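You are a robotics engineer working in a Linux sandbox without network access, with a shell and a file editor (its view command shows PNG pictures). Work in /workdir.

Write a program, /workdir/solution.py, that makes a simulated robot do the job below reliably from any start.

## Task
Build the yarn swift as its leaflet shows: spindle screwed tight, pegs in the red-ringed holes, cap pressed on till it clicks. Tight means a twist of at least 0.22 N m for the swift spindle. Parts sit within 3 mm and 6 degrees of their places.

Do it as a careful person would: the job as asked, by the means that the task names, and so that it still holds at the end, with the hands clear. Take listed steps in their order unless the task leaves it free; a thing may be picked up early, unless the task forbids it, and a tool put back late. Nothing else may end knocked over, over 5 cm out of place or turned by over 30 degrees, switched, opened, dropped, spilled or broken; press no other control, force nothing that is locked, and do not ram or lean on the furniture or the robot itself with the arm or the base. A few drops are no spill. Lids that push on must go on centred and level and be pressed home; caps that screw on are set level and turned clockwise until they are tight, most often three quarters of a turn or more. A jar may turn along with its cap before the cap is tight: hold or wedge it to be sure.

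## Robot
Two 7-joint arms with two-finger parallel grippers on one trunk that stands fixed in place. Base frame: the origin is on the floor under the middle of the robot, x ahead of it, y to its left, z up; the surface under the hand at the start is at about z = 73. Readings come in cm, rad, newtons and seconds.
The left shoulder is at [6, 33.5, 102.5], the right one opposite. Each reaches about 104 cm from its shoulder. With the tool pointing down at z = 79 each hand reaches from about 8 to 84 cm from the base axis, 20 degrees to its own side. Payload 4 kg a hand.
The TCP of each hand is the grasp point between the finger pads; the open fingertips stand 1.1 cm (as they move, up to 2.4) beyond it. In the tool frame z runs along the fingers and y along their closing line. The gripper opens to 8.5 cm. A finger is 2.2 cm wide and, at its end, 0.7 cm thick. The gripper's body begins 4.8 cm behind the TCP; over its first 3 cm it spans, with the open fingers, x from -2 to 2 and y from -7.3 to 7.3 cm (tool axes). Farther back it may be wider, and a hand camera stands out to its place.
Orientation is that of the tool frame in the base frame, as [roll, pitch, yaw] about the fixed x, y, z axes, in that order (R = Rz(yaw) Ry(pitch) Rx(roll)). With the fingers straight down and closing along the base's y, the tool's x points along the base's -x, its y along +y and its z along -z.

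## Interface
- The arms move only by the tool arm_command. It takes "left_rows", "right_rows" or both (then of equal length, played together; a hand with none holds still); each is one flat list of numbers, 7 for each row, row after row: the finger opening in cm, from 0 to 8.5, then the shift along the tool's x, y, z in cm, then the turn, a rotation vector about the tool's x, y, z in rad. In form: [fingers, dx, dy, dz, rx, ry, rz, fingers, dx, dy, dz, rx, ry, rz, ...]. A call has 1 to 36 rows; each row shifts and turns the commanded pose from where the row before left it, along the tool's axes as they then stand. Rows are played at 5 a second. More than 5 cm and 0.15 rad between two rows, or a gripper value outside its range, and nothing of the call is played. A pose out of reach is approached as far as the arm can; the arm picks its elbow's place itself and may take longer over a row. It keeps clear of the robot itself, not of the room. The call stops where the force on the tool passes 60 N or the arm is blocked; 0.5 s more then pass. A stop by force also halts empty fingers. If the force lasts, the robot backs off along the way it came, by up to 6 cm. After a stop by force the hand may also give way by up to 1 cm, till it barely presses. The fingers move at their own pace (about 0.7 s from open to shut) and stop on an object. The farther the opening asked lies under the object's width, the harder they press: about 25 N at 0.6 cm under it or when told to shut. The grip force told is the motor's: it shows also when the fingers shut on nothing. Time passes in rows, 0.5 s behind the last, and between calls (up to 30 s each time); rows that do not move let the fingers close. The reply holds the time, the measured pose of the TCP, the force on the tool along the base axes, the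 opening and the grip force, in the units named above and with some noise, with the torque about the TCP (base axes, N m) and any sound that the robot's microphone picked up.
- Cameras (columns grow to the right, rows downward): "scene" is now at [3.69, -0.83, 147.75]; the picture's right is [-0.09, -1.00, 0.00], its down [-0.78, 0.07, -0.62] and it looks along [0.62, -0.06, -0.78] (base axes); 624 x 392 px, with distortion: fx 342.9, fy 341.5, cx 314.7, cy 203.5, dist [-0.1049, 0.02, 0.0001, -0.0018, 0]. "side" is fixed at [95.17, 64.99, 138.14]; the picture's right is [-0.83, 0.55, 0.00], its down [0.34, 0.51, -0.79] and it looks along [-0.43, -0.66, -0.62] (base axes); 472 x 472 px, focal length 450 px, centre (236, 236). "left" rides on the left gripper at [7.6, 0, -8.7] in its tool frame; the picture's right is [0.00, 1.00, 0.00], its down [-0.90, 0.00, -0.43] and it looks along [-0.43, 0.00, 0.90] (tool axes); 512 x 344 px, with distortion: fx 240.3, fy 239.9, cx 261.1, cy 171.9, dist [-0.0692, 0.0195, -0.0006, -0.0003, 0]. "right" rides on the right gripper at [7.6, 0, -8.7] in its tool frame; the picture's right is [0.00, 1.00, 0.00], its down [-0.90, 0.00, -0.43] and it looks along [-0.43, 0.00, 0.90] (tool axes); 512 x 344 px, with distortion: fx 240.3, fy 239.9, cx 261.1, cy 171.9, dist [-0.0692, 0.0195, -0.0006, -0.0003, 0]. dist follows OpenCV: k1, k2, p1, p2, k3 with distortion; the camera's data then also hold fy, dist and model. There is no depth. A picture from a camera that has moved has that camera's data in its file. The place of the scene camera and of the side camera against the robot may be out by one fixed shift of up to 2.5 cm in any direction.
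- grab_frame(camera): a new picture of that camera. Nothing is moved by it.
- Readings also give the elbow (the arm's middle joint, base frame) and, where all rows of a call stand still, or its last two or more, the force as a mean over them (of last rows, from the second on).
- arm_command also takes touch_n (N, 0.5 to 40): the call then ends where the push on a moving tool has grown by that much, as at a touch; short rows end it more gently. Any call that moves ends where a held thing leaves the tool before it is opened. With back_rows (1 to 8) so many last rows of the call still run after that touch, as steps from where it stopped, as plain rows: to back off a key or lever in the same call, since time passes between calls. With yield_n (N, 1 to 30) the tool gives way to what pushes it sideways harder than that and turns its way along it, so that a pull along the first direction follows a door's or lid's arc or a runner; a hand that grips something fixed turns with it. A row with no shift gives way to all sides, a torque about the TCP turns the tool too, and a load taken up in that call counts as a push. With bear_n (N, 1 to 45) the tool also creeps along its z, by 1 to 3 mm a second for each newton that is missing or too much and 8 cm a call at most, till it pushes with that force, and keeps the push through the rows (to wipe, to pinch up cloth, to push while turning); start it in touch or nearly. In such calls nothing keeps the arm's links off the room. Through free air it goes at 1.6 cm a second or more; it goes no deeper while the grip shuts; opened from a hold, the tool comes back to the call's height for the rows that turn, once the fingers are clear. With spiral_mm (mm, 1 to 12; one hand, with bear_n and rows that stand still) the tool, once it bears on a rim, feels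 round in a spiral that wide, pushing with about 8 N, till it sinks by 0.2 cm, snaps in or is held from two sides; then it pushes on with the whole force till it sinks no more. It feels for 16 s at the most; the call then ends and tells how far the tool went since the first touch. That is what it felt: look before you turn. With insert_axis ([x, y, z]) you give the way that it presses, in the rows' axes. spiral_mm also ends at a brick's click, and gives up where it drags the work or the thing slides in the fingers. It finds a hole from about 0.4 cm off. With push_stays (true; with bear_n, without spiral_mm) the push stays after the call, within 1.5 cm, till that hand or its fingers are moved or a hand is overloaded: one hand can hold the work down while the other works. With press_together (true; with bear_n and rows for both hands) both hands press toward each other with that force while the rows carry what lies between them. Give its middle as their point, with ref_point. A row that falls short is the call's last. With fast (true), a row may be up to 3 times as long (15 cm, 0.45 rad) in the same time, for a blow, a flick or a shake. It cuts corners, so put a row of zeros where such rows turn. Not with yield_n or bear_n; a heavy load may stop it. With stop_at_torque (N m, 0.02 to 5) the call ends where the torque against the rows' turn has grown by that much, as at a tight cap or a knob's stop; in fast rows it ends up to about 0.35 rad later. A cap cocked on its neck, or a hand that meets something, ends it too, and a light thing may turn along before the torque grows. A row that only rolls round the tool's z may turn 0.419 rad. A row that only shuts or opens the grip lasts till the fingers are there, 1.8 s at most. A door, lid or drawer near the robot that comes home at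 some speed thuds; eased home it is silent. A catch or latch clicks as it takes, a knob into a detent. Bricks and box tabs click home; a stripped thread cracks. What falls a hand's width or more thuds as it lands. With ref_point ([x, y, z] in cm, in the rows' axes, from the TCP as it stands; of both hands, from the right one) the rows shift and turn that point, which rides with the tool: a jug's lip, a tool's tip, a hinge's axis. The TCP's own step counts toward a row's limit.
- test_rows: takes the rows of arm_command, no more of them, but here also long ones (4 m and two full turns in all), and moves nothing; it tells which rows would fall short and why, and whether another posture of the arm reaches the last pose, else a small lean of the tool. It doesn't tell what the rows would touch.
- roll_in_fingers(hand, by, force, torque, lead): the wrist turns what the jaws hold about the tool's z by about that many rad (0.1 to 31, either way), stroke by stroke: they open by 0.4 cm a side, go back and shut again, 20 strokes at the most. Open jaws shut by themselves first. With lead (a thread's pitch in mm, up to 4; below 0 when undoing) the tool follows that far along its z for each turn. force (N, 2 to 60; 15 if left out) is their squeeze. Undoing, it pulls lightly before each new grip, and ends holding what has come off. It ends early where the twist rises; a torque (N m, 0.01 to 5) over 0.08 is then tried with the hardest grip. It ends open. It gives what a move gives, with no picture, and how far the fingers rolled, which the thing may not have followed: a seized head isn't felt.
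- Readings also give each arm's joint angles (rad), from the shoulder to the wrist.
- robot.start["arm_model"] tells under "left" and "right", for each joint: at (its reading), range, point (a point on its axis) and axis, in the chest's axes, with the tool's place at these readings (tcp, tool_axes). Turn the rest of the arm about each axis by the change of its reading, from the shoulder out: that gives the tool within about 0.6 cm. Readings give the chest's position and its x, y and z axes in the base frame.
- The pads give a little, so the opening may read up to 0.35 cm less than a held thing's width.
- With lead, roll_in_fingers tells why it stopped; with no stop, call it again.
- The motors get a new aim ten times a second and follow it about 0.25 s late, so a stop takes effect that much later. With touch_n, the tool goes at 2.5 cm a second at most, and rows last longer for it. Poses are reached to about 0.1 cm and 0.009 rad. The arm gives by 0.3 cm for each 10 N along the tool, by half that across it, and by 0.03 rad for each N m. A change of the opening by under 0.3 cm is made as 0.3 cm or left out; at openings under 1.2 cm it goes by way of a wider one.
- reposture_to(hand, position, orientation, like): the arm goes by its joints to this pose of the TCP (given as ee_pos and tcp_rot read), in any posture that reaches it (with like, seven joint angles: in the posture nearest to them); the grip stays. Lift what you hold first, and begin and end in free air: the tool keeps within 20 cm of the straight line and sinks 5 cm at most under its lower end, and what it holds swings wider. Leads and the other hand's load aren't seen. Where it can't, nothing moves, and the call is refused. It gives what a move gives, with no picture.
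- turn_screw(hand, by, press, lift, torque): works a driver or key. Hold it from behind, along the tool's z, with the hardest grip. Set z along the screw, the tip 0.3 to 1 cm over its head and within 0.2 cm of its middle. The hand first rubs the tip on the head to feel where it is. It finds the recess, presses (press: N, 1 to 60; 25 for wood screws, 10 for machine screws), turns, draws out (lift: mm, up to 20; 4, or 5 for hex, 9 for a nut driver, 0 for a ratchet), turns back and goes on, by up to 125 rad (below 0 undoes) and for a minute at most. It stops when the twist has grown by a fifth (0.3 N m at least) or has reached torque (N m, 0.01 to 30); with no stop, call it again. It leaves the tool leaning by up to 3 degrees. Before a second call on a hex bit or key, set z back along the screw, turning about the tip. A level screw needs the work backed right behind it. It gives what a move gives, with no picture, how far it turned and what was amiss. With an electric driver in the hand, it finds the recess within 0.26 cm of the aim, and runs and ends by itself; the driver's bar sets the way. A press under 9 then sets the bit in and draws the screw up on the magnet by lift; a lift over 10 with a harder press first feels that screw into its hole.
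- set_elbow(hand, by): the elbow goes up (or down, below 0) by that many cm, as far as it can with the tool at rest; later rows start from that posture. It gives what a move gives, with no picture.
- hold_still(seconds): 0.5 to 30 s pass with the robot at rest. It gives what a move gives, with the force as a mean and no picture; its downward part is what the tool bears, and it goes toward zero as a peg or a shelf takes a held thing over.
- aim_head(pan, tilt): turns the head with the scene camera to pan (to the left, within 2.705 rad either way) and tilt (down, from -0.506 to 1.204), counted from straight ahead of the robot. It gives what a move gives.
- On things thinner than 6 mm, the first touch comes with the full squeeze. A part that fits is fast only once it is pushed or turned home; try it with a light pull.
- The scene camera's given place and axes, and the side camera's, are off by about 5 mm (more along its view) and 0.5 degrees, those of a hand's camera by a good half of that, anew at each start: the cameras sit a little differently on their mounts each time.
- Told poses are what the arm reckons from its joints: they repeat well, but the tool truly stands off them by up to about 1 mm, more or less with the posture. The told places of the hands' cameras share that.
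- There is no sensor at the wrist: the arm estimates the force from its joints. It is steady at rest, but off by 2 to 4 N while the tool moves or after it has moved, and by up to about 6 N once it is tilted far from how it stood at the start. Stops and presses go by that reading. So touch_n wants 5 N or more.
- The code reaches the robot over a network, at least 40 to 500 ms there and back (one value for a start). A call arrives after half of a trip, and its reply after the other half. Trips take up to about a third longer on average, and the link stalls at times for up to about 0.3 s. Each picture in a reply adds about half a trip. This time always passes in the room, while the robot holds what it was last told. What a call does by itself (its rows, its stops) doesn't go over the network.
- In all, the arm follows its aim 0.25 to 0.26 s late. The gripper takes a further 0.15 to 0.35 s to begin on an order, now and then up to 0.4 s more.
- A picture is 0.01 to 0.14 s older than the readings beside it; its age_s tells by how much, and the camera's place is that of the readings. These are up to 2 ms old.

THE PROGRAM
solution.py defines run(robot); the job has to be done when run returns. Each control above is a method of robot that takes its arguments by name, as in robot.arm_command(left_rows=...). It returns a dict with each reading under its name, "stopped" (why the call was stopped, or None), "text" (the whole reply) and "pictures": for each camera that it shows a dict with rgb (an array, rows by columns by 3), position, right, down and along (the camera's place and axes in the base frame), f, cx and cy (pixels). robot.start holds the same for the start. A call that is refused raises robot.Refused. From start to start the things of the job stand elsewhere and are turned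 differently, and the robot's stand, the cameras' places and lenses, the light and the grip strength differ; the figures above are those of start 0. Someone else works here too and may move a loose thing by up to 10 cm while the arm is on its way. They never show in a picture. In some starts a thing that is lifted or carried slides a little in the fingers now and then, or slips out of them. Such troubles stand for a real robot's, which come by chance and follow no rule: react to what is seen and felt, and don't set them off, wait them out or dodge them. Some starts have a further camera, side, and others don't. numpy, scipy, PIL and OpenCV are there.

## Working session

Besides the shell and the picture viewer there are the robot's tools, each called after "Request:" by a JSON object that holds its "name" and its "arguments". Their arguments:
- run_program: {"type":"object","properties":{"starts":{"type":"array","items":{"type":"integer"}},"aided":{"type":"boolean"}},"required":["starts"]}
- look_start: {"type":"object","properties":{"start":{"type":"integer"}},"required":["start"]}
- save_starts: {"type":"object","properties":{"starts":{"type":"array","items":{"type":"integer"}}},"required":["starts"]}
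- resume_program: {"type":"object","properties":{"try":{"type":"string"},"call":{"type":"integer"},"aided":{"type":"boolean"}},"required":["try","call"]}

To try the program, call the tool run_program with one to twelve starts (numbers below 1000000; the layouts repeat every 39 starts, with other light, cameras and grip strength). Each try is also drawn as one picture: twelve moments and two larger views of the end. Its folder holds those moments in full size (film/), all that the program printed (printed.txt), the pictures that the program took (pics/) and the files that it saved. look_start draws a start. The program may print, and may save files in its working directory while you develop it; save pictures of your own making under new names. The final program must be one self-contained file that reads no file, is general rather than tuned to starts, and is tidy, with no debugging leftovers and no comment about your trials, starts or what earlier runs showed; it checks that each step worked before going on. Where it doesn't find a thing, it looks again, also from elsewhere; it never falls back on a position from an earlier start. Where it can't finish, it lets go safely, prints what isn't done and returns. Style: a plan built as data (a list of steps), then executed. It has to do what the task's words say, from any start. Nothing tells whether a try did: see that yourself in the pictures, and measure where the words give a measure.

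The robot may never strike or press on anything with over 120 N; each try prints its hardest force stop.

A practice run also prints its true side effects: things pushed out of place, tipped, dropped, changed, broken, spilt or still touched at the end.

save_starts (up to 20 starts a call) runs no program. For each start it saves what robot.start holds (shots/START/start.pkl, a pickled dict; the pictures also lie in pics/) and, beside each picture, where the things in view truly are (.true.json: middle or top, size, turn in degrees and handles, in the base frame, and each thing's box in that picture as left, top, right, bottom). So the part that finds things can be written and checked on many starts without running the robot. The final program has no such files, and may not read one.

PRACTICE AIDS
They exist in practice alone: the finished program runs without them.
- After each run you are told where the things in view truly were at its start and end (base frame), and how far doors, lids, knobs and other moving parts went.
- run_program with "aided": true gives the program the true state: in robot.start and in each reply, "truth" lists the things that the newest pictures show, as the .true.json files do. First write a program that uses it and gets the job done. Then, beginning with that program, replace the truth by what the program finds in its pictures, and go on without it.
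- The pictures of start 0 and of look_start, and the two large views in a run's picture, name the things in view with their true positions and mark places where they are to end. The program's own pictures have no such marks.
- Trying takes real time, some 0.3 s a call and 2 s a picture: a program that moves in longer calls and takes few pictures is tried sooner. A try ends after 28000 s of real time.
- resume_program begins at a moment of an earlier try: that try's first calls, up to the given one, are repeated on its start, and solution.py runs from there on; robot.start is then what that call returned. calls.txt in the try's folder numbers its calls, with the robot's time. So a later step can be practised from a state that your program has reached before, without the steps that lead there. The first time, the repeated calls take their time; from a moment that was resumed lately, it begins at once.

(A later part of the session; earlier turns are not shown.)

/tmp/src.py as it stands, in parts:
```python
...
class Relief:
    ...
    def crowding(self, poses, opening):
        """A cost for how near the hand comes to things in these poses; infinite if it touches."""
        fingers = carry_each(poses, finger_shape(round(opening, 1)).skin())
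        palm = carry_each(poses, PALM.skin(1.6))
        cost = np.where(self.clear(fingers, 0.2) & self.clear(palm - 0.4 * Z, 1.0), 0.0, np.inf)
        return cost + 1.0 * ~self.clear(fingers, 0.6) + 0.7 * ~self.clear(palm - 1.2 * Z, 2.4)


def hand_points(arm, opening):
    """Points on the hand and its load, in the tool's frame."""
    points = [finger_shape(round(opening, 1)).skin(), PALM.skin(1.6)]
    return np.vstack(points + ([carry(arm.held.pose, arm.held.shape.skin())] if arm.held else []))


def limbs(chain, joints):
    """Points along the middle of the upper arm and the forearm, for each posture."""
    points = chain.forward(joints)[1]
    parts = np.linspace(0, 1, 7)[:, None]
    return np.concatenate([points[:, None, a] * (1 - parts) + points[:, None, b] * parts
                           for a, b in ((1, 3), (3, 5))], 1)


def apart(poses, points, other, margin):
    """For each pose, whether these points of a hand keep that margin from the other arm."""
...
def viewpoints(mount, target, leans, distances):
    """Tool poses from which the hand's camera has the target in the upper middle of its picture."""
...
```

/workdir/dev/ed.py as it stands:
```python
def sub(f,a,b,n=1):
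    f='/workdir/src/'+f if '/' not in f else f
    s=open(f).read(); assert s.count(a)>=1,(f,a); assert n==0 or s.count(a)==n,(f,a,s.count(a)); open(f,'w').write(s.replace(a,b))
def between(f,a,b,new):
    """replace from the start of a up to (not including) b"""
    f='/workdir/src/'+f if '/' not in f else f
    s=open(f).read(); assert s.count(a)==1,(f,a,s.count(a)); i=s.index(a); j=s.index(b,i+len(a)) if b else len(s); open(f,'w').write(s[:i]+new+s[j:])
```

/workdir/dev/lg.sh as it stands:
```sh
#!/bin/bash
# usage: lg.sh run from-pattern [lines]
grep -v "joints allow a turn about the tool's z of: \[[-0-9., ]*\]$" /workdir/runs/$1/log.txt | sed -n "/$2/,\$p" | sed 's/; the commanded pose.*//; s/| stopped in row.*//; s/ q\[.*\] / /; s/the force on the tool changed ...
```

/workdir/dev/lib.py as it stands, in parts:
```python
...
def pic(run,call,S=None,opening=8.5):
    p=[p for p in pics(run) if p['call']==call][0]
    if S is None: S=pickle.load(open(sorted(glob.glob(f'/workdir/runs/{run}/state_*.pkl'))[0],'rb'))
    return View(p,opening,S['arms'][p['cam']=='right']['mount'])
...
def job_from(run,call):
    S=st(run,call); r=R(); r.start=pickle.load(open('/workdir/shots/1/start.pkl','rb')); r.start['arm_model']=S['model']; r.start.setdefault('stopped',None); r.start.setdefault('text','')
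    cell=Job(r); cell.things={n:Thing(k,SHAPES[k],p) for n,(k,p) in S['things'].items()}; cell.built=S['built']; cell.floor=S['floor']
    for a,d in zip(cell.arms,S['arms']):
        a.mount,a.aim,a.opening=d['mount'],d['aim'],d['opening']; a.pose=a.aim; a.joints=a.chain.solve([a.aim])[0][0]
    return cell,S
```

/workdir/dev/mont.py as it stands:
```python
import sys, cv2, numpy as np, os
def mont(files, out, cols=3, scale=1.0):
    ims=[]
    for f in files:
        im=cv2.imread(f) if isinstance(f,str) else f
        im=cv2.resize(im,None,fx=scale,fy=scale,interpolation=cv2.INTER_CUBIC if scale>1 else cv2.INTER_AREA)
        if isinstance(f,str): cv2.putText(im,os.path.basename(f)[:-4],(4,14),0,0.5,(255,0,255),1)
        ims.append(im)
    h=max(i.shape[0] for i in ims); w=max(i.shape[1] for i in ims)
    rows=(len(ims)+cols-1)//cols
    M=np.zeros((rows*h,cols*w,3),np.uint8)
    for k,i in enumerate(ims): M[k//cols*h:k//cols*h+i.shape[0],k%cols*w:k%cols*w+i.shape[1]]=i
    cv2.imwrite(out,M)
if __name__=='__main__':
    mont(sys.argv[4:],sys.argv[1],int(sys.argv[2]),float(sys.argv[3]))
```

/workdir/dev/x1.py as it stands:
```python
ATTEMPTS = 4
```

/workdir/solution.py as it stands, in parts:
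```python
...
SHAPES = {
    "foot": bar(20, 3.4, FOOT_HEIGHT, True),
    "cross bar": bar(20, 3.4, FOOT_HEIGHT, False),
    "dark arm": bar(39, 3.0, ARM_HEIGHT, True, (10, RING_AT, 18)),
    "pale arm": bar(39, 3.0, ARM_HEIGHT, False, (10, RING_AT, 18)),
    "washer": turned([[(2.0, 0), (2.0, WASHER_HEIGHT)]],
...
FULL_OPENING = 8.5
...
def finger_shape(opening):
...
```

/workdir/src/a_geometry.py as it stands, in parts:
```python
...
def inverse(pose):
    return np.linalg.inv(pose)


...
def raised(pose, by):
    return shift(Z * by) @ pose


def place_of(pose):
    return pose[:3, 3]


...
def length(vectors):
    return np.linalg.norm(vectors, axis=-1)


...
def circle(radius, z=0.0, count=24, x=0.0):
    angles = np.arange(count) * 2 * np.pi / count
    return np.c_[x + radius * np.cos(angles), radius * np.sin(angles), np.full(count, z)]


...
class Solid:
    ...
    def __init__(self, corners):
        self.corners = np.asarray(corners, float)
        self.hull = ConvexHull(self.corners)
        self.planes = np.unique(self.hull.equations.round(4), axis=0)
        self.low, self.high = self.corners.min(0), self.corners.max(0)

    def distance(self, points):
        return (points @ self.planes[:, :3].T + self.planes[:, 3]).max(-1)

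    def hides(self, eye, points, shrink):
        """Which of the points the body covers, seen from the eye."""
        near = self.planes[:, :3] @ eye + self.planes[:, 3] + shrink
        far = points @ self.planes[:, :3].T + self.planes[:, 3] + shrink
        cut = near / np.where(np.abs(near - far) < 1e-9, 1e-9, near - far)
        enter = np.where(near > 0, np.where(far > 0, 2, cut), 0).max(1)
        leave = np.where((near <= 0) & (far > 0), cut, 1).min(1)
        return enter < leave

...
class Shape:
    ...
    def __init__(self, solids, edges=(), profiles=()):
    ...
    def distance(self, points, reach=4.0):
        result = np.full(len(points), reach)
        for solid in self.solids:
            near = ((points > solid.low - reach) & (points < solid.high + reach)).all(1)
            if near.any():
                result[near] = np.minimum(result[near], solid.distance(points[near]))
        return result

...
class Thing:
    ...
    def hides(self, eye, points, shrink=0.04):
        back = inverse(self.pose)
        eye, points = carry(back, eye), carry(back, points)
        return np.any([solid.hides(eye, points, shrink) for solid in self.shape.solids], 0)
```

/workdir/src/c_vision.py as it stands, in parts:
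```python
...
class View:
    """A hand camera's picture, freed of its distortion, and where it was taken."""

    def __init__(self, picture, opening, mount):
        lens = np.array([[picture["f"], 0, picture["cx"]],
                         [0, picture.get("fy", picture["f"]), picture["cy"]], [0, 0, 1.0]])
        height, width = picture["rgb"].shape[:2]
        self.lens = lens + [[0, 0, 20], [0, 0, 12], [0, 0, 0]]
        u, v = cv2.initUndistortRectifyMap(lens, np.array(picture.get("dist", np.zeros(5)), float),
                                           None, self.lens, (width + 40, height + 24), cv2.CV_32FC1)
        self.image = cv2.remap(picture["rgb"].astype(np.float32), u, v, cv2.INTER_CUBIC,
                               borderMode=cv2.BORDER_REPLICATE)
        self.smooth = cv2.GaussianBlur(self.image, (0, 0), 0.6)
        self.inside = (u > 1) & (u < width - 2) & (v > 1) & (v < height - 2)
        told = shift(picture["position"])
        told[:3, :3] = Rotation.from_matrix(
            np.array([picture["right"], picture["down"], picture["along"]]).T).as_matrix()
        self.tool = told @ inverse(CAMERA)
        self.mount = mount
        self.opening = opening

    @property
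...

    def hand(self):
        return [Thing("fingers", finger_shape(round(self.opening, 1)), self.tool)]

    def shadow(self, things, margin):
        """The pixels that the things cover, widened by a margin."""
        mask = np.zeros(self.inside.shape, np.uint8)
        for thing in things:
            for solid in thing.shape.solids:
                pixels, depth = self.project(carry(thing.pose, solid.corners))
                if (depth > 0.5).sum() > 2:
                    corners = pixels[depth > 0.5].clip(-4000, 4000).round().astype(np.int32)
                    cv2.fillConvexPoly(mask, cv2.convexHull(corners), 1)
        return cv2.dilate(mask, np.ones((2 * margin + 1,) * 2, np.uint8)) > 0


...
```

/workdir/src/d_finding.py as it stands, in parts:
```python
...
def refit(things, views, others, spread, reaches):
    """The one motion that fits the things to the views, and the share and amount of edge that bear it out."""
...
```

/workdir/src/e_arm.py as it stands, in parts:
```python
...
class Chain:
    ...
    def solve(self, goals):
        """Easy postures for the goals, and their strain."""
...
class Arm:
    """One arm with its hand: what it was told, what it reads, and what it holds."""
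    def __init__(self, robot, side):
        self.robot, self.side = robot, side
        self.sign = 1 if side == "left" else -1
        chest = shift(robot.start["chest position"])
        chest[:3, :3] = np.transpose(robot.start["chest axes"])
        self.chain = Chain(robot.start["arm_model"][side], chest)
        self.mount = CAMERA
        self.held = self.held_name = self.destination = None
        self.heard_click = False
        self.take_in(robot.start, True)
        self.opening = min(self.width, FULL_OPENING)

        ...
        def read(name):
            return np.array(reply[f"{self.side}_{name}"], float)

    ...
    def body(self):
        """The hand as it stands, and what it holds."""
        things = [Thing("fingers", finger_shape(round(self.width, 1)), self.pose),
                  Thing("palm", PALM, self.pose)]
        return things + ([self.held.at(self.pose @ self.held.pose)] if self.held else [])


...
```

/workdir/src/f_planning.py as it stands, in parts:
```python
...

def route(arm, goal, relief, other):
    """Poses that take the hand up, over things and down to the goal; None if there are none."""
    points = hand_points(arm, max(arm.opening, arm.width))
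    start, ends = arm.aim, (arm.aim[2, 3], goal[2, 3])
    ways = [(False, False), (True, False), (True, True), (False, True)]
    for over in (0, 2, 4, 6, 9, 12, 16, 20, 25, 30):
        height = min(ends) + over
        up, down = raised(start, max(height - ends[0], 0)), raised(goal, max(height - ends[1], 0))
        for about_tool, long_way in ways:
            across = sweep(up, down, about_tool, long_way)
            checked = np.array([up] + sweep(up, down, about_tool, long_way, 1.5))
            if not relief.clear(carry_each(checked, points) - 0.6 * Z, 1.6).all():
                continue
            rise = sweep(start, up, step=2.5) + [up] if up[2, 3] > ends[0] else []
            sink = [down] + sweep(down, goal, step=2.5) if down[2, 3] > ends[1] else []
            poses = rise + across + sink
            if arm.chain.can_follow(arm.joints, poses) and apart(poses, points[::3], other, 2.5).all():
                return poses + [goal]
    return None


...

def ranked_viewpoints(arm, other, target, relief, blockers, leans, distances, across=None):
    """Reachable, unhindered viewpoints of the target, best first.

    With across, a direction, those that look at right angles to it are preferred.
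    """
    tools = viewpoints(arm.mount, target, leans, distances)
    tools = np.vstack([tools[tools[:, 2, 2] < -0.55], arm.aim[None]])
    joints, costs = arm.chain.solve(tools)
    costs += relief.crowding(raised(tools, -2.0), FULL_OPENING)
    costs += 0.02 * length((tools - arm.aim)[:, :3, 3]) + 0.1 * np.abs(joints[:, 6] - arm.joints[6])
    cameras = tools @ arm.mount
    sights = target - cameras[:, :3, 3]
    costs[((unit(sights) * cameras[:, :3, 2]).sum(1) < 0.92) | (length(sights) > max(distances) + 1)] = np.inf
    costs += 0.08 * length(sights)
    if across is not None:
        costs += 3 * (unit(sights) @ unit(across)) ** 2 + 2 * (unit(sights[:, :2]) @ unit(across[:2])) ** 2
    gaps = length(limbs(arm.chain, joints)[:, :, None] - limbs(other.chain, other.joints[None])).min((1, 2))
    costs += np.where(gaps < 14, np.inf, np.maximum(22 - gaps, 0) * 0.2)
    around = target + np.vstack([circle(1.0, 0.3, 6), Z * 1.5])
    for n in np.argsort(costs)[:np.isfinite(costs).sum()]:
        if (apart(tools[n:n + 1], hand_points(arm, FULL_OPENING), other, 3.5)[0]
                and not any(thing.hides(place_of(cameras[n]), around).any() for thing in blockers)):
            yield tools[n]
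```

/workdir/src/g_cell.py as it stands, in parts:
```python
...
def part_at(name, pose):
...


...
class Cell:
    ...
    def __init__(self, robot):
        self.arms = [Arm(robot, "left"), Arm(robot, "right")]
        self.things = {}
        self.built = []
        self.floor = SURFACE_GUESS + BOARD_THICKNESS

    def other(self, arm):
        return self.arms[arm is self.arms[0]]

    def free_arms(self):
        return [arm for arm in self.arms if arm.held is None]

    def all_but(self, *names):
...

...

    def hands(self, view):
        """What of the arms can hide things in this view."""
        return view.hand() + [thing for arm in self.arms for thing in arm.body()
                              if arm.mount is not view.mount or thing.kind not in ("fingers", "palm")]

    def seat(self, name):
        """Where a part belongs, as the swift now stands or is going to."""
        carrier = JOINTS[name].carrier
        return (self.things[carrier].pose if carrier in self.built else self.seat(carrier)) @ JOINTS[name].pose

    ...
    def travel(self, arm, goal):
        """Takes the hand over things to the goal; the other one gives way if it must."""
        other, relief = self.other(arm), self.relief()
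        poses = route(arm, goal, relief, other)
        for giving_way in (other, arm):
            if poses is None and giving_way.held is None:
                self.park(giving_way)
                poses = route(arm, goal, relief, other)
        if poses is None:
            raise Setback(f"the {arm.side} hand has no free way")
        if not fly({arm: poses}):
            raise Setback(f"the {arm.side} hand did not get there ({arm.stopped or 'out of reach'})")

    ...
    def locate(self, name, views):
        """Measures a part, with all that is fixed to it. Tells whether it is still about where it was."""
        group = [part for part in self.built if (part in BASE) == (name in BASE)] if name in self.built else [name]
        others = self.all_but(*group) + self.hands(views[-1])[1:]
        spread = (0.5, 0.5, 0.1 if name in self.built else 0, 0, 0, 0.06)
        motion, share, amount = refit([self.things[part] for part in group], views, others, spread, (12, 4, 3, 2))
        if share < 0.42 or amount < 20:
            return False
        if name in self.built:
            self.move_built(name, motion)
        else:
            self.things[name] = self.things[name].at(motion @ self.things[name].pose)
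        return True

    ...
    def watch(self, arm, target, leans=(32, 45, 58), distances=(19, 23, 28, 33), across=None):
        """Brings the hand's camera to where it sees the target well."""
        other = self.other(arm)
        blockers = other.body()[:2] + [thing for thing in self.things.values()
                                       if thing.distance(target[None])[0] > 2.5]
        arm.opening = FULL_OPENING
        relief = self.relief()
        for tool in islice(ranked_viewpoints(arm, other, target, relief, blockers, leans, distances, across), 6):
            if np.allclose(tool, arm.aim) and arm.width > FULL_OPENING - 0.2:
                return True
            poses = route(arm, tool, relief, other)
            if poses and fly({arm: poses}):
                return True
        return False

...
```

```bash
cd /workdir && dev/lg.sh 012_start1 "bring_over" 70 | cut -c1-260
```

```text
bring_over right cap
  #254 t668.3 r n21  p[55.89, 12.67, 86.94] w2.57 F[-1.9, -1.9, -0.2] M[0.25, -0.34, -0.03] 
watch left 
compare cap    
     fit2 compare [ 0.006  0.003  0.214 -0.    -0.055 -0.   ] [-0.03   0.05   0.068  0.001  0.    -0.004] [ 0.001 -0.006  0.     0.     0.     0.013] cap:31/43 pale:150/168 dark:117/152 spin:4/23
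  #257 t674.0 r n3  p[55.82, 12.68, 85.9] w2.57 F[0.4, -2.0, 0.1] M[0.35, 0.07, -0.05]  
compare cap    
     fit3 compare [ 0.005 -0.004 -0.004  0.    -0.009  0.   ] [ 0.036 -0.034  0.079  0.001  0.     0.001] [ 0.007 -0.003  0.     0.     0.     0.011] cap:33/43 pale:124/136 dark:116/144 spin:3/7
  #260 t676.4 r n2  p[55.9, 12.65, 86.02] w2.57 F[-2.1, -1.5, -1.7] M[0.24, -0.33, -0.06]  
  #261 t679.8 r n13 {'touch_n': 6} p[55.98, 12.65, 84.36] w2.57 F[0.9, -1.3, 2.2] M[0.31, -0.08, -0.01] 
let_go right
  #262 t681.2 r n1  p[55.85, 12.67, 84.23] w3.55 F[-0.3, -1.8, 0.6] M[0.35, -0.11, -0.04]  
  #263 t683.3 r n6  p[55.86, 12.63, 89.25] w3.55 F[-1.5, -0.4, 0.7] M[0.19, -0.21, -0.1]  
compare cap    
     fit4 compare [-0.035  0.042  0.02  -0.016 -0.01  -0.   ] [-0.072  0.076  0.022  0.001 -0.    -0.   ] [-0.001 -0.01   0.     0.     0.     0.01 ] [ 0.057 -0.004 -0.015 -0.002 -0.     0.001] cap:42/63 pale:153/165 dark:139/175 
=== fit cap at call 265
      board      [65.48 -2.77 73.83]  1.6
      foot       [55.71 12.66 73.83]  0.2
      cross bar  [55.71 12.66 73.83]  90.2
      spindle    [55.71 12.66 75.83]  0.2
      washer     [55.71 12.66 79.23]  0.2
      dark arm   [55.71 12.66 79.63]  46.0
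      pale arm   [55.71 12.66 79.63]  136.0
      peg 1      [65.43 22.73 81.23]  46.0
      peg 2      [45.98  2.59 81.23]  46.0
      peg 3      [45.63 22.38 81.23]  46.0
      peg 4      [65.78  2.93 81.23]  46.0
      cap        [55.71 12.66 81.43]  46.0
press cap
  #266 t686.1 r n2  p[55.74, 12.65, 89.43] w3.55 F[-1.4, -2.2, -0.4] M[0.43, -0.2, -0.04]  
  #267 t687.9 r n1  p[55.73, 12.65, 89.4] w0.0 F[-1.5, -2.2, -0.4] M[0.45, -0.21, -0.02]  
  #268 t689.8 r n5  p[55.65, 12.62, 86.99] w0.0 F[-0.9, -0.8, 0.3] M[0.21, -0.26, 0.09]  
  #269 t695.9 r n27 {'touch_n': 28} p[55.7, 12.67, 86.47] w0.0 F[-1.4, -1.2, 4.5] M[0.06, -0.14, 0.04] stopped in row 26: TOUCH
     > right joints allow a turn about the tool's z of: [5.585, -0.873] | heard: snap 
  #270 t697.1 r n2  p[55.66, 12.68, 86.98] w0.0 F[-1.7, -1.4, -0.4] M[0.29, -0.31, 0.05]  
  #271 t698.9 r n5  p[55.7, 12.67, 91.43] w0.0 F[0.1, 0.3, -0.3] M[0.0, -0.04, -0.02]  
  #272 t700.7 r n1  p[55.7, 12.68, 91.43] w8.5 F[-0.7, -0.4, -1.2] M[0.14, -0.12, -0.01]  
compare cap    
     fit5 compare [ 0.071 -0.09  -0.04  -0.006 -0.004  0.   ] [ 0.036 -0.051  0.062  0.001 -0.    -0.002] [-0.005 -0.014  0.     0.    -0.     0.01 ] [ 0.083 -0.042  0.02  -0.002 -0.     0.001] cap:40/61 pale:208/225 dark:191/234 
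=== press cap at call 274
      foot       [55.76 12.65 73.83]  0.2
      cross bar  [55.76 12.65 73.83]  90.2
      spindle    [55.76 12.65 75.83]  0.2
      washer     [55.76 12.65 79.23]  0.2
      dark arm   [55.76 12.65 79.63]  45.9
      pale arm   [55.76 12.65 79.63]  135.9
      peg 1      [65.5  22.71 81.23]  45.9
      peg 2      [46.02  2.6  81.23]  45.9
      peg 3      [45.71 22.39 81.23]  45.9
      peg 4      [65.82  2.91 81.23]  45.9
      cap        [55.76 12.65 81.43]  45.9
inspect swift
watch left   
  #275 t704.3 l n5  p[62.25, 23.21, 103.15] w8.46 F[1.7, -0.3, -1.3] M[0.16, 0.29, 0.07]  
watch right   
locate foot 
     fit6 locate [ 0.031 -0.004  0.022  0.     0.    -0.004] [ 0.003 -0.005  0.    -0.     0.     0.021] foot:0/0 cros:0/0 spin:0/0 wash:0/0 foot:68/72 cros:69/78 spin:2/6 wash:0/0
locate dark arm 
     fit7 locate [ 0.027 -0.025  0.074 -0.     0.     0.005] [ 0.034  0.019  0.    -0.    -0.    -0.005] dark:0/0 pale:0/0 peg:0/0 peg:0/0 peg:0/0 peg:0/0 cap:0/0 dark:171/236 pale:204/224 peg:0/0 peg:44/76 peg:33/82 peg:0/0 cap:3
=== inspect swift at call 277
      foot       [55.82 12.62 73.83]  -0.0
      cross bar  [55.82 12.62 73.83]  90.0
      spindle    [55.82 12.62 75.83]  -0.0
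      washer     [55.82 12.62 79.23]  -0.0
      dark arm   [55.82 12.62 79.63]  46.2
      pale arm   [55.82 12.62 79.63]  136.2
      peg 1      [65.51 22.73 81.23]  46.2
      peg 2      [46.13  2.52 81.23]  46.2
      peg 3      [45.72 22.32 81.23]  46.2
      peg 4      [65.92  2.93 81.23]  46.2
```

```bash
cd /workdir && grep -n "hand()\|self.hands(\|self.other(\|View(" src/*.py dev/*.py | cut -c1-170; cat > /tmp/a.py <<'E'
exec(open('/workdir/dev/lib.py').read())
job,S=job_from('011_start1',247)
L,Rr=job.arms
v=pic('012_start1',255,S,2.57)
Rr.pose=Rr.aim=v.tool; Rr.width=2.57; Rr.joints=Rr.chain.solve([v.tool])[0][0]; L.width=8.5
job.things.pop('cap'); Rr.held=part_at('cap',inverse(v.tool)@raised(job.seat('cap'),2.6)); Rr.held_name='cap'
target=place_of(job.seat('cap'))+Z*(1.2+0.4)
other=Rr; arm=L
blockers=other.body()[:2]+[t for t in job.things.values() if t.distance(target[None])[0]>2.5]
print([b.kind for b in blockers])
relief=job.relief()
tools=viewpoints(arm.mount,target,(32,45,58),(19,23,28,33)); tools=tools[tools[:,2,2]<-0.55]; print(len(tools))
j,c=arm.chain.solve(tools); print(np.isfinite(c).sum()); c+=relief.crowding(raised(tools,-2.),8.5); print(np.isfinite(c).sum())
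gaps = length(limbs(arm.chain, j)[:, :, None] - limbs(other.chain, other.joints[None])).min((1, 2)); c[gaps<14]=np.inf; print(np.isfinite(c).sum())
ok=np.isfinite(c); ap=apart(tools[ok],hand_points(arm,8.5),other,3.5); print(ap.sum())
around = target + np.vstack([circle(1.0, 0.3, 6), Z * 1.5])
for t in tools[ok][ap][::6]:
    print((place_of(t@arm.mount)-target).round(0),[(b.kind,b.hides(place_of(t@arm.mount),around).astype(int)) for b in blockers if b.hides(place_of(t@arm.mount),around).any()])
E
python3 /tmp/a.py | head -40
```

```text
src/d_finding.py:43:        free = view.inside & ~view.shadow(view.hand() + covers, 2)
src/d_finding.py:100:    sights = [Sight(view, thing, view.hand() + others + [t for t in things if t is not thing], links)
src/d_finding.py:180:                blockers = view.hand() + others + [b for b in bars if b is not thing]
src/e_arm.py:171:        return View(picture, self.width, self.mount)
src/g_cell.py:116:        return view.hand() + [thing for arm in self.arms for thing in arm.body()
src/g_cell.py:140:        other, relief = self.other(arm), self.relief()
src/g_cell.py:155:            poses = route(arm, goal, self.relief(), self.other(arm))
src/g_cell.py:178:                moves[arm] = route(arm, goal, relief, self.other(arm)) or [arm.aim]
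src/g_cell.py:230:        others = self.all_but(*group) + self.hands(views[-1])[1:]
src/g_cell.py:280:        other = self.other(arm)
src/g_cell.py:304:            hands = [thing for thing in self.hands(view) if thing.kind in ("fingers", "palm")]
src/h_job.py:98:        entry, helper = JOINTS[name].entry, self.other(arm)
src/h_job.py:123:        self.confirm(name, [arm.look(), self.other(arm).look()], joint.rest)
src/h_job.py:145:            holds, hold_costs = self.holds(self.other(arm), Thing("palm", ROLLING_HAND, turning[0]))
src/h_job.py:150:        helper, foot = self.other(arm), self.things["foot"]
src/h_job.py:204:        self.confirm(name, [arm.look(), self.other(arm).look()])
src/h_job.py:215:            others = self.all_but(name) + self.hands(views[-1])
dev/lib.py:31:        bl=[b for b in blockers if b is not t and b.pose is not t.pose]+(view.hand() if t.kind!='pads' else [])
dev/lib.py:49:    return View(p,opening,S['arms'][p['cam']=='right']['mount'])
['fingers', 'palm', 'board', 'leaflet', 'foot', 'cross bar', 'washer', 'peg', 'peg', 'peg', 'peg']
864
495
448
272
81
[ 7. 13. 24.] [('fingers', array([0, 1, 1, 1, 1, 0, 1]))]
[ 4. 14. 24.] [('fingers', array([1, 1, 1, 1, 1, 1, 1]))]
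[ 6. 23. 23.] [('fingers', array([0, 1, 1, 1, 1, 1, 1]))]
[ 7. 27. 17.] [('fingers', array([0, 0, 0, 1, 1, 1, 1]))]
[ 0. 13. 13.] [('fingers', array([1, 1, 1, 1, 1, 1, 1]))]
[ 0. 24. 15.] [('fingers', array([0, 0, 0, 0, 1, 1, 1]))]
[-4. 14. 24.] [('fingers', array([1, 1, 1, 1, 1, 1, 1]))]
[-6. 23. 23.] [('fingers', array([1, 1, 0, 0, 0, 1, 1]))]
[-7. 13. 24.] [('fingers', array([1, 1, 1, 0, 0, 1, 1]))]
[-14.  24.  17.] [('fingers', array([1, 0, 0, 0, 0, 1, 1]))]
[-20.  12.  23.] [('fingers', array([0, 1, 0, 0, 0, 0, 0]))]
[-17.   0.  28.] [('palm', array([1, 1, 1, 1, 1, 1, 1]))]
[-16.  -4.  16.] []
[-20. -12.  23.] [('fingers', array([0, 0, 0, 0, 0, 1, 0]))]
```

```bash
cd /workdir && python3 - <<'E'
exec(open('/workdir/dev/ed.py').read())
sub('a_geometry.py','near = self.planes[:, :3] @ eye + self.planes[:, 3] + shrink','near = eye @ self.planes[:, :3].T + self.planes[:, 3] + shrink')
F='f_planning.py'
between(F,'    around = target + np.vstack',None,'''    fit = np.flatnonzero(np.isfinite(costs))
    around = target + np.vstack([circle(1.0, 0.3, 6), Z * 1.2])
    eyes, points = np.repeat(cameras[fit, :3, 3], len(around), 0), np.tile(around, (len(fit), 1))
    hidden = np.any([thing.hides(eyes, points) for thing in blockers], 0).reshape(-1, len(around)).sum(1)
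    costs[fit] += np.where(hidden > 3, np.inf, hidden)
    for n in np.argsort(costs)[:np.isfinite(costs).sum()]:
        if apart(tools[n:n + 1], hand_points(arm, FULL_OPENING), other, 3.5)[0]:
            yield tools[n]
''')
C='c_vision.py'
sub(C,'def __init__(self, picture, opening, mount):','def __init__(self, picture, mount, hands):')
sub(C,'''        self.mount = mount
        self.opening = opening
''','''        self.mount, self.hands = mount, hands
''')
sub(C,'"""A hand camera\'s picture, freed of its distortion, and where it was taken."""','"""A hand camera\'s picture, freed of its distortion, where it was taken, and the hands in it."""')
between(C,'    def hand(self):','    def shadow','')
D='d_finding.py'
sub(D,'view.hand()','view.hands',3)
A='e_arm.py'
sub(A,'return View(picture, self.width, self.mount)','''own = [thing for thing in self.body() if thing.kind != "palm"]
        return View(picture, self.mount, own + self.other.body())''')
sub(A,'self.held = self.held_name = self.destination = None','self.other = self.held = self.held_name = self.destination = None')
G='g_cell.py'
between(G,'    def other(self, arm)','    def free_arms','')
between(G,'    def hands(self, view)','    def seat(','')
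sub(G,'''        self.arms = [Arm(robot, "left"), Arm(robot, "right")]
''','''        self.arms = left, right = Arm(robot, "left"), Arm(robot, "right")
        left.other, right.other = right, left
''')
sub(G,'''        others = self.all_but(*group) + self.hands(views[-1])[1:]
''','')
sub(G,'''        motion, share, amount = refit([self.things[part] for part in group], views, others, spread, (12, 4, 3, 2))''','''        things = [self.things[part] for part in group]
        motion, share, amount = refit(things, views, self.all_but(*group), spread, (12, 4, 3, 2))''')
sub(G,'hands = [thing for thing in self.hands(view) if thing.kind in ("fingers", "palm")]','hands = [thing for thing in view.hands if thing.kind not in SHAPES]')
sub(G,'''        other, relief = self.other(arm), self.relief()
        poses = route(arm, goal, relief, other)
        for giving_way in (other, arm):''','''        relief = self.relief()
        poses = route(arm, goal, relief)
        for giving_way in (arm.other, arm):''')
sub(G,'poses = route(arm, goal, relief, other)','poses = route(arm, goal, relief)')
sub(G,'route(arm, goal, self.relief(), self.other(arm))','route(arm, goal, self.relief())')
sub(G,'route(arm, goal, relief, self.other(arm))','route(arm, goal, relief)')
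between(G,'        other = self.other(arm)\n        blockers','            if np.allclose(tool','''        blockers = arm.other.body()[:2]
        blockers += [thing for thing in self.things.values() if thing.distance(target[None])[0] > 2.5]
        arm.opening = FULL_OPENING
        relief = self.relief()
        for tool in islice(ranked_viewpoints(arm, target, relief, blockers, leans, distances, across), 12):
''')
sub(G,'route(arm, tool, relief, other)','route(arm, tool, relief)')
sub(F,'def route(arm, goal, relief, other):','def route(arm, goal, relief):')
sub(F,'apart(poses, points[::3], other, 2.5)','apart(poses, points[::3], arm.other, 2.5)')
sub(F,'def ranked_viewpoints(arm, other, target,','def ranked_viewpoints(arm, target,')
sub(F,'''    tools = viewpoints(arm.mount, target, leans, distances)
''','''    other, tools = arm.other, viewpoints(arm.mount, target, leans, distances)
''')
H='h_job.py'
sub(H,'self.other(arm)','arm.other',0)
sub(H,'''            others = self.all_but(name) + self.hands(views[-1])
            _, share, amount = refit([self.things[name]], views, others, (0.1,) * 3 + (0.01,) * 3, (4, 3, 2))''','''            spread = (0.1,) * 3 + (0.01,) * 3
            _, share, amount = refit([self.things[name]], views, self.all_but(name), spread, (4, 3, 2))''')
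Lb='/workdir/dev/lib.py'
sub(Lb,'view.hand()','view.hands')
sub(Lb,"    return View(p,opening,S['arms'][p['cam']=='right']['mount'])","    v=View(p,S['arms'][p['cam']=='right']['mount'],[]); v.hands=[Thing('fingers',finger_shape(round(opening,1)),v.tool)]; return v")
E
grep -n "other(" src/*.py; python3 dev/build.py dev/x1.py && python3 -m pyflakes solution.py 2>/dev/null | head; python3 -c "import solution"
```

```text
1965 lines
```

Request:
{"name": "run_program", "arguments": {"starts": [0,2,3,4,5,6,7,8]}}

```text
start 0: the program ran to its end; ended at 217 s after 136 calls; force stops 0; side effects: none; picture: runs/013_start0/film.png
truly, at the start (base frame, cm): swift foot middle [64.9, 0.1, 74.9], turned -71.0 degrees; short cross bar middle [74.4, 18.9, 74.9], turned 92.0 degrees; white nylon washer middle [60.1, 31.4, 74.9], turned -89.0 degrees; dark swift arm middle [50.5, 18.1, 74.7], turned -89.0 degrees; pale swift arm middle [51.6, -25.9, 74.7], turned -89.0 degrees; skein peg middle [66.7, -28.5, 78.9], turned -89.0 degrees; skein peg middle [66.9, -37.5, 78.9], turned -89.0 degrees; skein peg middle [74.7, -28.3, 78.9], turned -89.0 degrees; skein peg middle [74.9, -37.3, 78.9], turned -89.0 degrees; swift spindle middle [72.6, 36.9, 76.0], turned 174.0 degrees; red spindle cap middle [61.2, -17.0, 75.2], turned -147.0 degrees; green work board middle [75.0, -3.3, 74.4], turned -89.0 degrees
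truly, at the end (base frame, cm): swift foot middle [65.7, -0.1, 74.9], turned -88.0 degrees; short cross bar middle [65.7, -0.1, 74.9], turned -179.0 degrees; white nylon washer middle [60.1, 31.4, 74.9], turned -89.0 degrees; dark swift arm middle [50.5, 18.1, 74.7], turned -89.0 degrees; pale swift arm middle [51.6, -25.9, 74.7], turned -89.0 degrees; skein peg middle [66.7, -28.5, 78.9], turned -89.0 degrees; skein peg middle [66.9, -37.5, 78.9], turned -89.0 degrees; skein peg middle [74.7, -28.3, 78.9], turned -89.0 degrees; skein peg middle [74.9, -37.3, 78.9], turned -89.0 degrees; swift spindle middle [57.9, 7.6, 78.2], turned 65.0 degrees; red spindle cap middle [61.2, -17.0, 75.2], turned -147.0 degrees; red jumper middle [62.5, -62.4, 75.3], its own corners (two of the hem, then the upper outer ends) [[59.4, -56.2, 73.3], [71.4, -71.1, 73.3], [62.9, -69.6, 76.5], [59.7, -60.5, 73.1]], the middle of its top edge [68.8, -62.4, 73.4], 18% lying open
spindle (fit): the spindle did not go in
spindle (fit): the spindle did not go in
spindle (fit): the spindle did not go in
spindle (fit): the spindle did not go in
Not done Step(action='fit', part='spindle')
sim time 217.1 calls 136

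start 2: the program ran to its end; ended at 746 s after 333 calls; force stops 0; side effects: none; picture: runs/013_start2/film.png
truly, at the start (base frame, cm): swift foot middle [66.9, 4.5, 74.9], turned 76.0 degrees; short cross bar middle [67.2, 28.6, 74.9], turned 128.0 degrees; white nylon washer middle [57.4, 43.3, 74.9], turned -91.0 degrees; dark swift arm middle [47.3, 30.4, 74.7], turned -91.0 degrees; pale swift arm middle [46.8, -13.6, 74.7], turned -91.0 degrees; skein peg middle [61.8, -16.7, 78.9], turned -91.0 degrees; skein peg middle [61.7, -25.7, 78.9], turned -91.0 degrees; skein peg middle [69.8, -16.8, 78.9], turned -91.0 degrees; skein peg middle [69.7, -25.8, 78.9], turned -91.0 degrees; swift spindle middle [69.5, 50.6, 76.0], turned 15.0 degrees; red spindle cap middle [71.1, -30.5, 75.2], turned -63.0 degrees; green work board middle [71.0, 8.2, 74.4], turned -91.0 degrees; red jumper middle [57.5, -52.4, 75.3], its own corners (two of the hem, then the upper outer ends) [[54.4, -46.2, 73.3], [66.4, -61.1, 73.3], [57.9, -59.6, 76.5], [54.7, -50.5, 73.1]], the middle of its top edge [63.8, -52.4, 73.4], 18% lying open; yarn swift leaflet middle [90.1, 8.0, 87.2], turned -91.0 degrees
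truly, at the end (base frame, cm): swift foot middle [61.4, 4.3, 74.9], turned 89.0 degrees; short cross bar middle [61.4, 4.3, 74.9], turned 179.0 degrees; white nylon washer middle [61.4, 4.3, 79.5], turned -120.0 degrees; dark swift arm middle [61.4, 4.3, 80.5], turned -46.0 degrees; pale swift arm middle [61.4, 4.3, 80.5], turned -136.0 degrees; skein peg middle [71.2, -5.7, 84.7], turned -92.0 degrees; skein peg middle [51.7, 14.4, 84.7], turned -65.0 degrees; skein peg middle [71.4, 14.1, 84.7], turned -80.0 degrees; skein peg middle [51.4, -5.5, 84.7], turned -65.0 degrees; swift spindle middle [61.4, 4.3, 78.4], turned 77.0 degrees; red spindle cap middle [61.4, 4.3, 82.8], turned -39.0 degrees; red jumper middle [57.5, -52.4, 75.3], its own corners (two of the hem, then the upper outer ends) [[54.4, -46.2, 73.3], [66.4, -61.1, 73.3], [57.9, -59.6, 76.5], [54.7, -50.5, 73.1]], the middle of its top edge [63.8, -52.4, 73.4], 18% lying open
cross bar (fit): the cross bar did not go in
spindle (fit): the left hand did not get there (stopped in row 9 (left hand): the held thing left the tool; the commanded pose is now the measured one)
washer (fit): the washer is not where it was
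dark arm (fit): the dark arm did not go in
sim time 745.5 calls 333

start 3: the program ran to its end; ended at 163 s after 80 calls; force stops 0; side effects: none; picture: runs/013_start3/film.png
truly, at the start (base frame, cm): swift foot middle [64.4, 8.0, 74.9], turned -94.0 degrees; short cross bar middle [77.9, 19.8, 74.9], turned 76.0 degrees; white nylon washer middle [60.5, 31.7, 74.9], turned -90.0 degrees; dark swift arm middle [50.5, 18.7, 74.7], turned -90.0 degrees; pale swift arm middle [54.5, -31.3, 74.7], turned -76.0 degrees; skein peg middle [65.3, -28.3, 78.9], turned -90.0 degrees; skein peg middle [65.3, -37.3, 78.9], turned -90.0 degrees; skein peg middle [73.3, -28.4, 78.9], turned -90.0 degrees; skein peg middle [73.3, -37.4, 78.9], turned -90.0 degrees; swift spindle middle [62.2, 38.4, 76.0], turned -27.0 degrees; red spindle cap middle [68.0, -45.0, 75.2], turned 20.0 degrees; green work board middle [74.4, -3.4, 74.4], turned -90.0 degrees; red jumper middle [62.5, -62.4, 75.3], its own corners (two of the hem, then the upper outer ends) [[59.4, -56.2, 73.3], [71.4, -71.1, 73.3], [62.9, -69.6, 76.5], [59.7, -60.5, 73.1]], the middle of its top edge [68.8, -62.4, 73.4], 18% lying open
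truly, at the end (base frame, cm): swift foot middle [59.0, -5.9, 74.9], turned -90.0 degrees; short cross bar middle [59.0, -5.9, 74.9], turned 0.0 degrees; white nylon washer middle [60.5, 31.7, 74.9], turned -90.0 degrees; dark swift arm middle [50.5, 18.7, 74.7], turned -90.0 degrees; pale swift arm middle [54.5, -31.3, 74.7], turned -76.0 degrees; skein peg middle [65.3, -28.3, 78.9], turned -90.0 degrees; skein peg middle [65.3, -37.3, 78.9], turned -90.0 degrees; skein peg middle [73.3, -28.4, 78.9], turned -90.0 degrees; skein peg middle [73.3, -37.4, 78.9], turned -90.0 degrees; swift spindle middle [62.2, 38.4, 76.0], turned -27.0 degrees; red spindle cap middle [68.0, -45.0, 75.2], turned 20.0 degrees; red jumper middle [62.5, -62.4, 75.3], its own corners (two of the hem, then the upper outer ends) [[59.4, -56.2, 73.3], [71.4, -71.1, 73.3], [62.9, -69.6, 76.5], [59.7, -60.5, 73.1]], the middle of its top edge [68.8, -62.4, 73.4], 18% lying open
spindle (fit): the spindle is not where it was
spindle (fit): the spindle is not where it was
spindle (fit): the spindle is not where it was
spindle (fit): the spindle is not where it was
Not done Step(action='fit', part='spindle')
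sim time 162.6 calls 80

start 4: the program ran to its end; ended at 209 s after 117 calls; force stops 0; side effects: none; picture: runs/013_start4/film.png
truly, at the start (base frame, cm): swift foot middle [41.2, 6.7, 74.9], turned -120.0 degrees; short cross bar middle [42.7, 25.6, 74.9], turned 26.0 degrees; white nylon washer middle [39.4, 35.8, 74.9], turned -93.0 degrees; dark swift arm middle [28.9, 23.2, 74.7], turned -93.0 degrees; pale swift arm middle [26.9, -20.7, 74.7], turned -93.0 degrees; skein peg middle [41.7, -24.4, 78.9], turned -93.0 degrees; skein peg middle [41.3, -33.4, 78.9], turned -93.0 degrees; skein peg middle [49.7, -24.8, 78.9], turned -93.0 degrees; skein peg middle [49.3, -33.7, 78.9], turned -93.0 degrees; swift spindle middle [57.0, 32.3, 76.0], turned -51.0 degrees; red spindle cap middle [55.3, -39.8, 75.2], turned -100.0 degrees; green work board middle [51.8, 0.2, 74.4], turned -93.0 degrees; yarn swift leaflet middle [70.9, -0.7, 87.2], turned -93.0 degrees; red jumper middle [37.5, -57.4, 75.3], its own corners (two of the hem, then the upper outer ends) [[34.4, -51.2, 73.3], [46.4, -66.1, 73.3], [37.9, -64.6, 76.5], [34.7, -55.5, 73.1]], the middle of its top edge [43.8, -57.4, 73.4], 18% lying open
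truly, at the end (base frame, cm): swift foot middle [42.3, -1.9, 74.9], turned -92.0 degrees; short cross bar middle [42.3, -2.0, 74.9], turned -3.0 degrees; white nylon washer middle [39.4, 35.8, 74.9], turned -93.0 degrees; dark swift arm middle [28.9, 23.2, 74.7], turned -93.0 degrees; pale swift arm middle [26.9, -20.7, 74.7], turned -93.0 degrees; skein peg middle [41.7, -24.4, 78.9], turned -93.0 degrees; skein peg middle [41.3, -33.4, 78.9], turned -93.0 degrees; skein peg middle [49.7, -24.8, 78.9], turned -93.0 degrees; skein peg middle [49.3, -33.7, 78.9], turned -93.0 degrees; swift spindle middle [49.2, 0.5, 76.2], turned -21.0 degrees; red spindle cap middle [55.3, -39.8, 75.2], turned -100.0 degrees; red jumper middle [37.5, -57.4, 75.3], its own corners (two of the hem, then the upper outer ends) [[34.4, -51.2, 73.3], [46.4, -66.1, 73.3], [37.9, -64.6, 76.5], [34.7, -55.5, 73.1]], the middle of its top edge [43.8, -57.4, 73.4], 18% lying open
spindle (fit): the spindle did not go in
spindle (fit): the spindle did not go in
spindle (fit): the spindle did not go in
spindle (fit): the spindle did not go in
Not done Step(action='fit', part='spindle')
sim time 208.7 calls 117

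start 5: the program ran to its end; ended at 708 s after 260 calls; force stops 0; side effects: none; picture: runs/013_start5/film.png
truly, at the start (base frame, cm): swift foot middle [66.5, 7.7, 74.9], turned -14.0 degrees; short cross bar middle [55.0, 24.4, 74.9], turned -82.0 degrees; white nylon washer middle [58.3, 37.8, 74.9], turned -90.0 degrees; dark swift arm middle [48.3, 24.8, 74.7], turned -90.0 degrees; pale swift arm middle [50.0, -20.9, 74.7], turned -95.0 degrees; skein peg middle [63.2, -22.2, 78.9], turned -90.0 degrees; skein peg middle [63.2, -31.2, 78.9], turned -90.0 degrees; skein peg middle [71.2, -22.2, 78.9], turned -90.0 degrees; skein peg middle [71.2, -31.2, 78.9], turned -90.0 degrees; swift spindle middle [70.3, 34.3, 76.1], turned -59.0 degrees; red spindle cap middle [76.3, -28.5, 75.2], turned 53.0 degrees; green work board middle [72.3, 2.8, 74.4], turned -90.0 degrees; yarn swift leaflet middle [91.3, 2.8, 87.2], turned -90.0 degrees
truly, at the end (base frame, cm): swift foot middle [63.0, 4.8, 74.9], turned -90.0 degrees; short cross bar middle [62.9, 4.9, 74.9], turned -180.0 degrees; white nylon washer middle [63.0, 4.9, 79.5], turned -103.0 degrees; dark swift arm middle [63.0, 4.8, 80.5], turned -45.0 degrees; pale swift arm middle [63.0, 4.9, 80.5], turned -136.0 degrees; skein peg middle [53.1, 14.7, 84.7], turned -74.0 degrees; skein peg middle [72.8, -5.1, 84.7], turned -90.0 degrees; skein peg middle [52.9, -4.9, 84.7], turned -76.0 degrees; skein peg middle [58.3, -31.3, 78.7], turned -94.0 degrees; swift spindle middle [63.0, 4.8, 78.4], turned -110.0 degrees; red spindle cap middle [76.3, -28.5, 75.2], turned 53.0 degrees; red jumper middle [62.5, -57.4, 75.3], its own corners (two of the hem, then the upper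 outer ends) [[59.4, -51.2, 73.3], [71.4, -66.1, 73.3], [62.9, -64.6, 76.5], [59.7, -55.5, 73.1]], the middle of its top edge [68.8, -57.4, 73.4], 18% lying open
cross bar (fit): the cross bar is not where it was
washer (fit): the washer did not go in
peg 4 (fit): the right hand has no free way
peg 4 (fit): the right hand has no free way
peg 4 (fit): the right hand has no free way
peg 4 (fit): the right hand has no free way
Not done Step(action='fit', part='peg 4')
sim time 707.7 calls 260

start 6: the program ran to its end; ended at 692 s after 302 calls; force stops 0; side effects: none; picture: runs/013_start6/film.png
truly, at the start (base frame, cm): swift foot middle [59.6, -9.9, 74.9], turned 116.0 degrees; short cross bar middle [65.0, 17.4, 74.9], turned 0.0 degrees; white nylon washer middle [58.4, 27.4, 74.9], turned -90.0 degrees; dark swift arm middle [48.5, 14.4, 74.7], turned -90.0 degrees; pale swift arm middle [48.5, -29.6, 74.7], turned -90.0 degrees; skein peg middle [63.6, -32.6, 78.9], turned -90.0 degrees; skein peg middle [63.6, -41.6, 78.9], turned -90.0 degrees; skein peg middle [71.6, -32.6, 78.9], turned -90.0 degrees; skein peg middle [71.6, -41.6, 78.9], turned -90.0 degrees; swift spindle middle [60.3, 33.9, 76.0], turned 3.0 degrees; red spindle cap middle [60.8, -23.0, 75.2], turned 68.0 degrees; red jumper middle [62.5, -67.5, 75.3], its own corners (two of the hem, then the upper outer ends) [[59.4, -61.2, 73.3], [71.4, -76.1, 73.3], [62.9, -74.6, 76.5], [59.7, -65.5, 73.1]], the middle of its top edge [68.8, -67.4, 73.4], 18% lying open
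truly, at the end (base frame, cm): swift foot middle [63.4, -2.7, 74.9], turned 90.0 degrees; short cross bar middle [63.4, -2.8, 74.9], turned 0.0 degrees; white nylon washer middle [63.4, -2.7, 79.5], turned -108.0 degrees; dark swift arm middle [63.5, -2.7, 80.5], turned -45.0 degrees; pale swift arm middle [63.4, -2.8, 80.5], turned 45.0 degrees; skein peg middle [73.4, -12.6, 84.7], turned -91.0 degrees; skein peg middle [53.5, 7.2, 84.7], turned -42.0 degrees; skein peg middle [73.3, 7.1, 84.7], turned -78.0 degrees; skein peg middle [53.6, -12.7, 84.7], turned -44.0 degrees; swift spindle middle [63.4, -2.7, 78.4], turned 156.0 degrees; red spindle cap middle [63.4, -2.7, 82.8], turned 73.0 degrees; red jumper middle [62.5, -67.5, 75.3], its own corners (two of the hem, then the upper outer ends) [[59.4, -61.2, 73.3], [71.4, -76.1, 73.3], [62.9, -74.6, 76.5], [59.7, -65.5, 73.1]], the middle of its top edge [68.8, -67.4, 73.4], 18% lying open
dark arm (fit): the left hand did not get there (stopped in row 6 (left hand): the held thing left the tool; the commanded pose is now the measured one)
dark arm (fit): the dark arm did not come up (stopped in row 5 (left hand): the held thing left the tool; the commanded pose is now the measured one)
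sim time 692.4 calls 302

start 7: the program ran to its end; ended at 708 s after 314 calls; force stops 0; side effects: none; picture: runs/013_start7/film.png
truly, at the start (base frame, cm): swift foot middle [53.3, -2.3, 74.9], turned 32.0 degrees; short cross bar middle [57.5, 29.9, 74.9], turned 167.0 degrees; white nylon washer middle [48.6, 37.4, 74.9], turned -90.0 degrees; dark swift arm middle [38.7, 24.3, 74.7], turned -90.0 degrees; pale swift arm middle [38.1, -22.8, 74.7], turned -84.0 degrees; skein peg middle [54.0, -22.6, 78.9], turned -90.0 degrees; skein peg middle [54.0, -31.6, 78.9], turned -90.0 degrees; skein peg middle [62.0, -22.5, 78.9], turned -90.0 degrees; skein peg middle [62.0, -31.5, 78.9], turned -90.0 degrees; swift spindle middle [62.3, 40.3, 76.0], turned 126.0 degrees; red spindle cap middle [63.8, -38.8, 75.2], turned 70.0 degrees; green work board middle [62.8, 2.5, 74.4], turned -90.0 degrees; red jumper middle [47.5, -57.4, 75.3], its own corners (two of the hem, then the upper outer ends) [[44.4, -51.2, 73.3], [56.4, -66.1, 73.3], [47.9, -64.6, 76.5], [44.7, -55.5, 73.1]], the middle of its top edge [53.8, -57.4, 73.4], 18% lying open; yarn swift leaflet middle [81.9, 2.6, 87.2], turned -90.0 degrees
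truly, at the end (base frame, cm): swift foot middle [52.0, -1.7, 74.9], turned 91.0 degrees; short cross bar middle [52.0, -1.6, 74.9], turned -179.0 degrees; white nylon washer middle [52.0, -1.6, 79.5], turned -115.0 degrees; dark swift arm middle [52.0, -1.6, 80.5], turned -44.0 degrees; pale swift arm middle [52.0, -1.7, 80.5], turned -134.0 degrees; skein peg middle [41.9, 8.1, 84.7], turned -59.0 degrees; skein peg middle [62.0, -11.4, 84.7], turned -75.0 degrees; skein peg middle [42.3, -11.7, 84.7], turned -72.0 degrees; skein peg middle [61.7, 8.4, 84.7], turned -71.0 degrees; swift spindle middle [52.0, -1.7, 78.4], turned 159.0 degrees; red spindle cap middle [52.0, -16.8, 75.2], turned 17.0 degrees; red jumper middle [47.5, -57.4, 75.3], its own corners (two of the hem, then the upper outer ends) [[44.4, -51.2, 73.3], [56.4, -66.1, 73.3], [47.9, -64.6, 76.5], [44.7, -55.5, 73.1]], the middle of its top edge [53.8, -57.4, 73.4], 18% lying open
dark arm (fit): the right hand has no free way
cap (fit): the cap did not go in
cap (fit): the cap did not go in
cap (fit): the cap did not go in
cap (fit): the cap did not go in
Not done Step(action='fit', part='cap')
sim time 707.9 calls 314

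start 8: the program ran to its end; ended at 879 s after 321 calls; force stops 0; side effects: none; picture: runs/013_start8/film.png
truly, at the start (base frame, cm): swift foot middle [50.9, -2.1, 74.9], turned -78.0 degrees; short cross bar middle [61.6, 24.8, 74.9], turned -75.0 degrees; white nylon washer middle [50.7, 38.2, 74.9], turned -90.0 degrees; dark swift arm middle [40.8, 25.2, 74.7], turned -90.0 degrees; pale swift arm middle [41.0, -18.8, 74.7], turned -90.0 degrees; skein peg middle [56.0, -21.7, 78.9], turned -90.0 degrees; skein peg middle [56.1, -30.7, 78.9], turned -90.0 degrees; skein peg middle [64.0, -21.7, 78.9], turned -90.0 degrees; skein peg middle [64.1, -30.7, 78.9], turned -90.0 degrees; swift spindle middle [70.0, 31.5, 76.0], turned -10.0 degrees; red spindle cap middle [58.1, -16.0, 75.2], turned -80.0 degrees; green work board middle [64.9, 3.3, 74.4], turned -90.0 degrees; yarn swift leaflet middle [84.0, 3.4, 87.2], turned -90.0 degrees; red jumper middle [52.5, -57.4, 75.3], its own corners (two of the hem, then the upper outer ends) [[49.4, -51.2, 73.3], [61.4, -66.1, 73.3], [52.9, -64.6, 76.5], [49.7, -55.5, 73.1]], the middle of its top edge [58.8, -57.4, 73.4], 18% lying open
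truly, at the end (base frame, cm): swift foot middle [55.4, 0.5, 74.9], turned -90.0 degrees; short cross bar middle [55.4, 0.4, 74.9], turned 180.0 degrees; white nylon washer middle [55.4, 0.5, 79.5], turned -117.0 degrees; dark swift arm middle [55.4, 0.5, 80.5], turned -45.0 degrees; pale swift arm middle [55.4, 0.5, 80.5], turned -135.0 degrees; skein peg middle [65.3, -9.4, 84.7], turned -90.0 degrees; skein peg middle [45.5, 10.4, 84.7], turned -49.0 degrees; skein peg middle [65.4, 10.3, 84.7], turned -75.0 degrees; skein peg middle [45.4, -9.4, 84.7], turned -57.0 degrees; swift spindle middle [55.4, 0.5, 78.4], turned 130.0 degrees; red spindle cap middle [54.0, -15.9, 75.2], turned -122.0 degrees; red jumper middle [52.5, -57.4, 75.3], its own corners (two of the hem, then the upper outer ends) [[49.4, -51.2, 73.3], [61.4, -66.1, 73.3], [52.9, -64.6, 76.5], [49.7, -55.5, 73.1]], the middle of its top edge [58.8, -57.4, 73.4], 18% lying open
foot (set out): the foot is not where it was
peg 3 (fit): the right hand has no free way
cap (fit): the cap did not go in
cap (fit): the cap did not go in
cap (fit): the cap did not go in
cap (fit): the cap did not go in
Not done Step(action='fit', part='cap')
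sim time 878.5 calls 321
```

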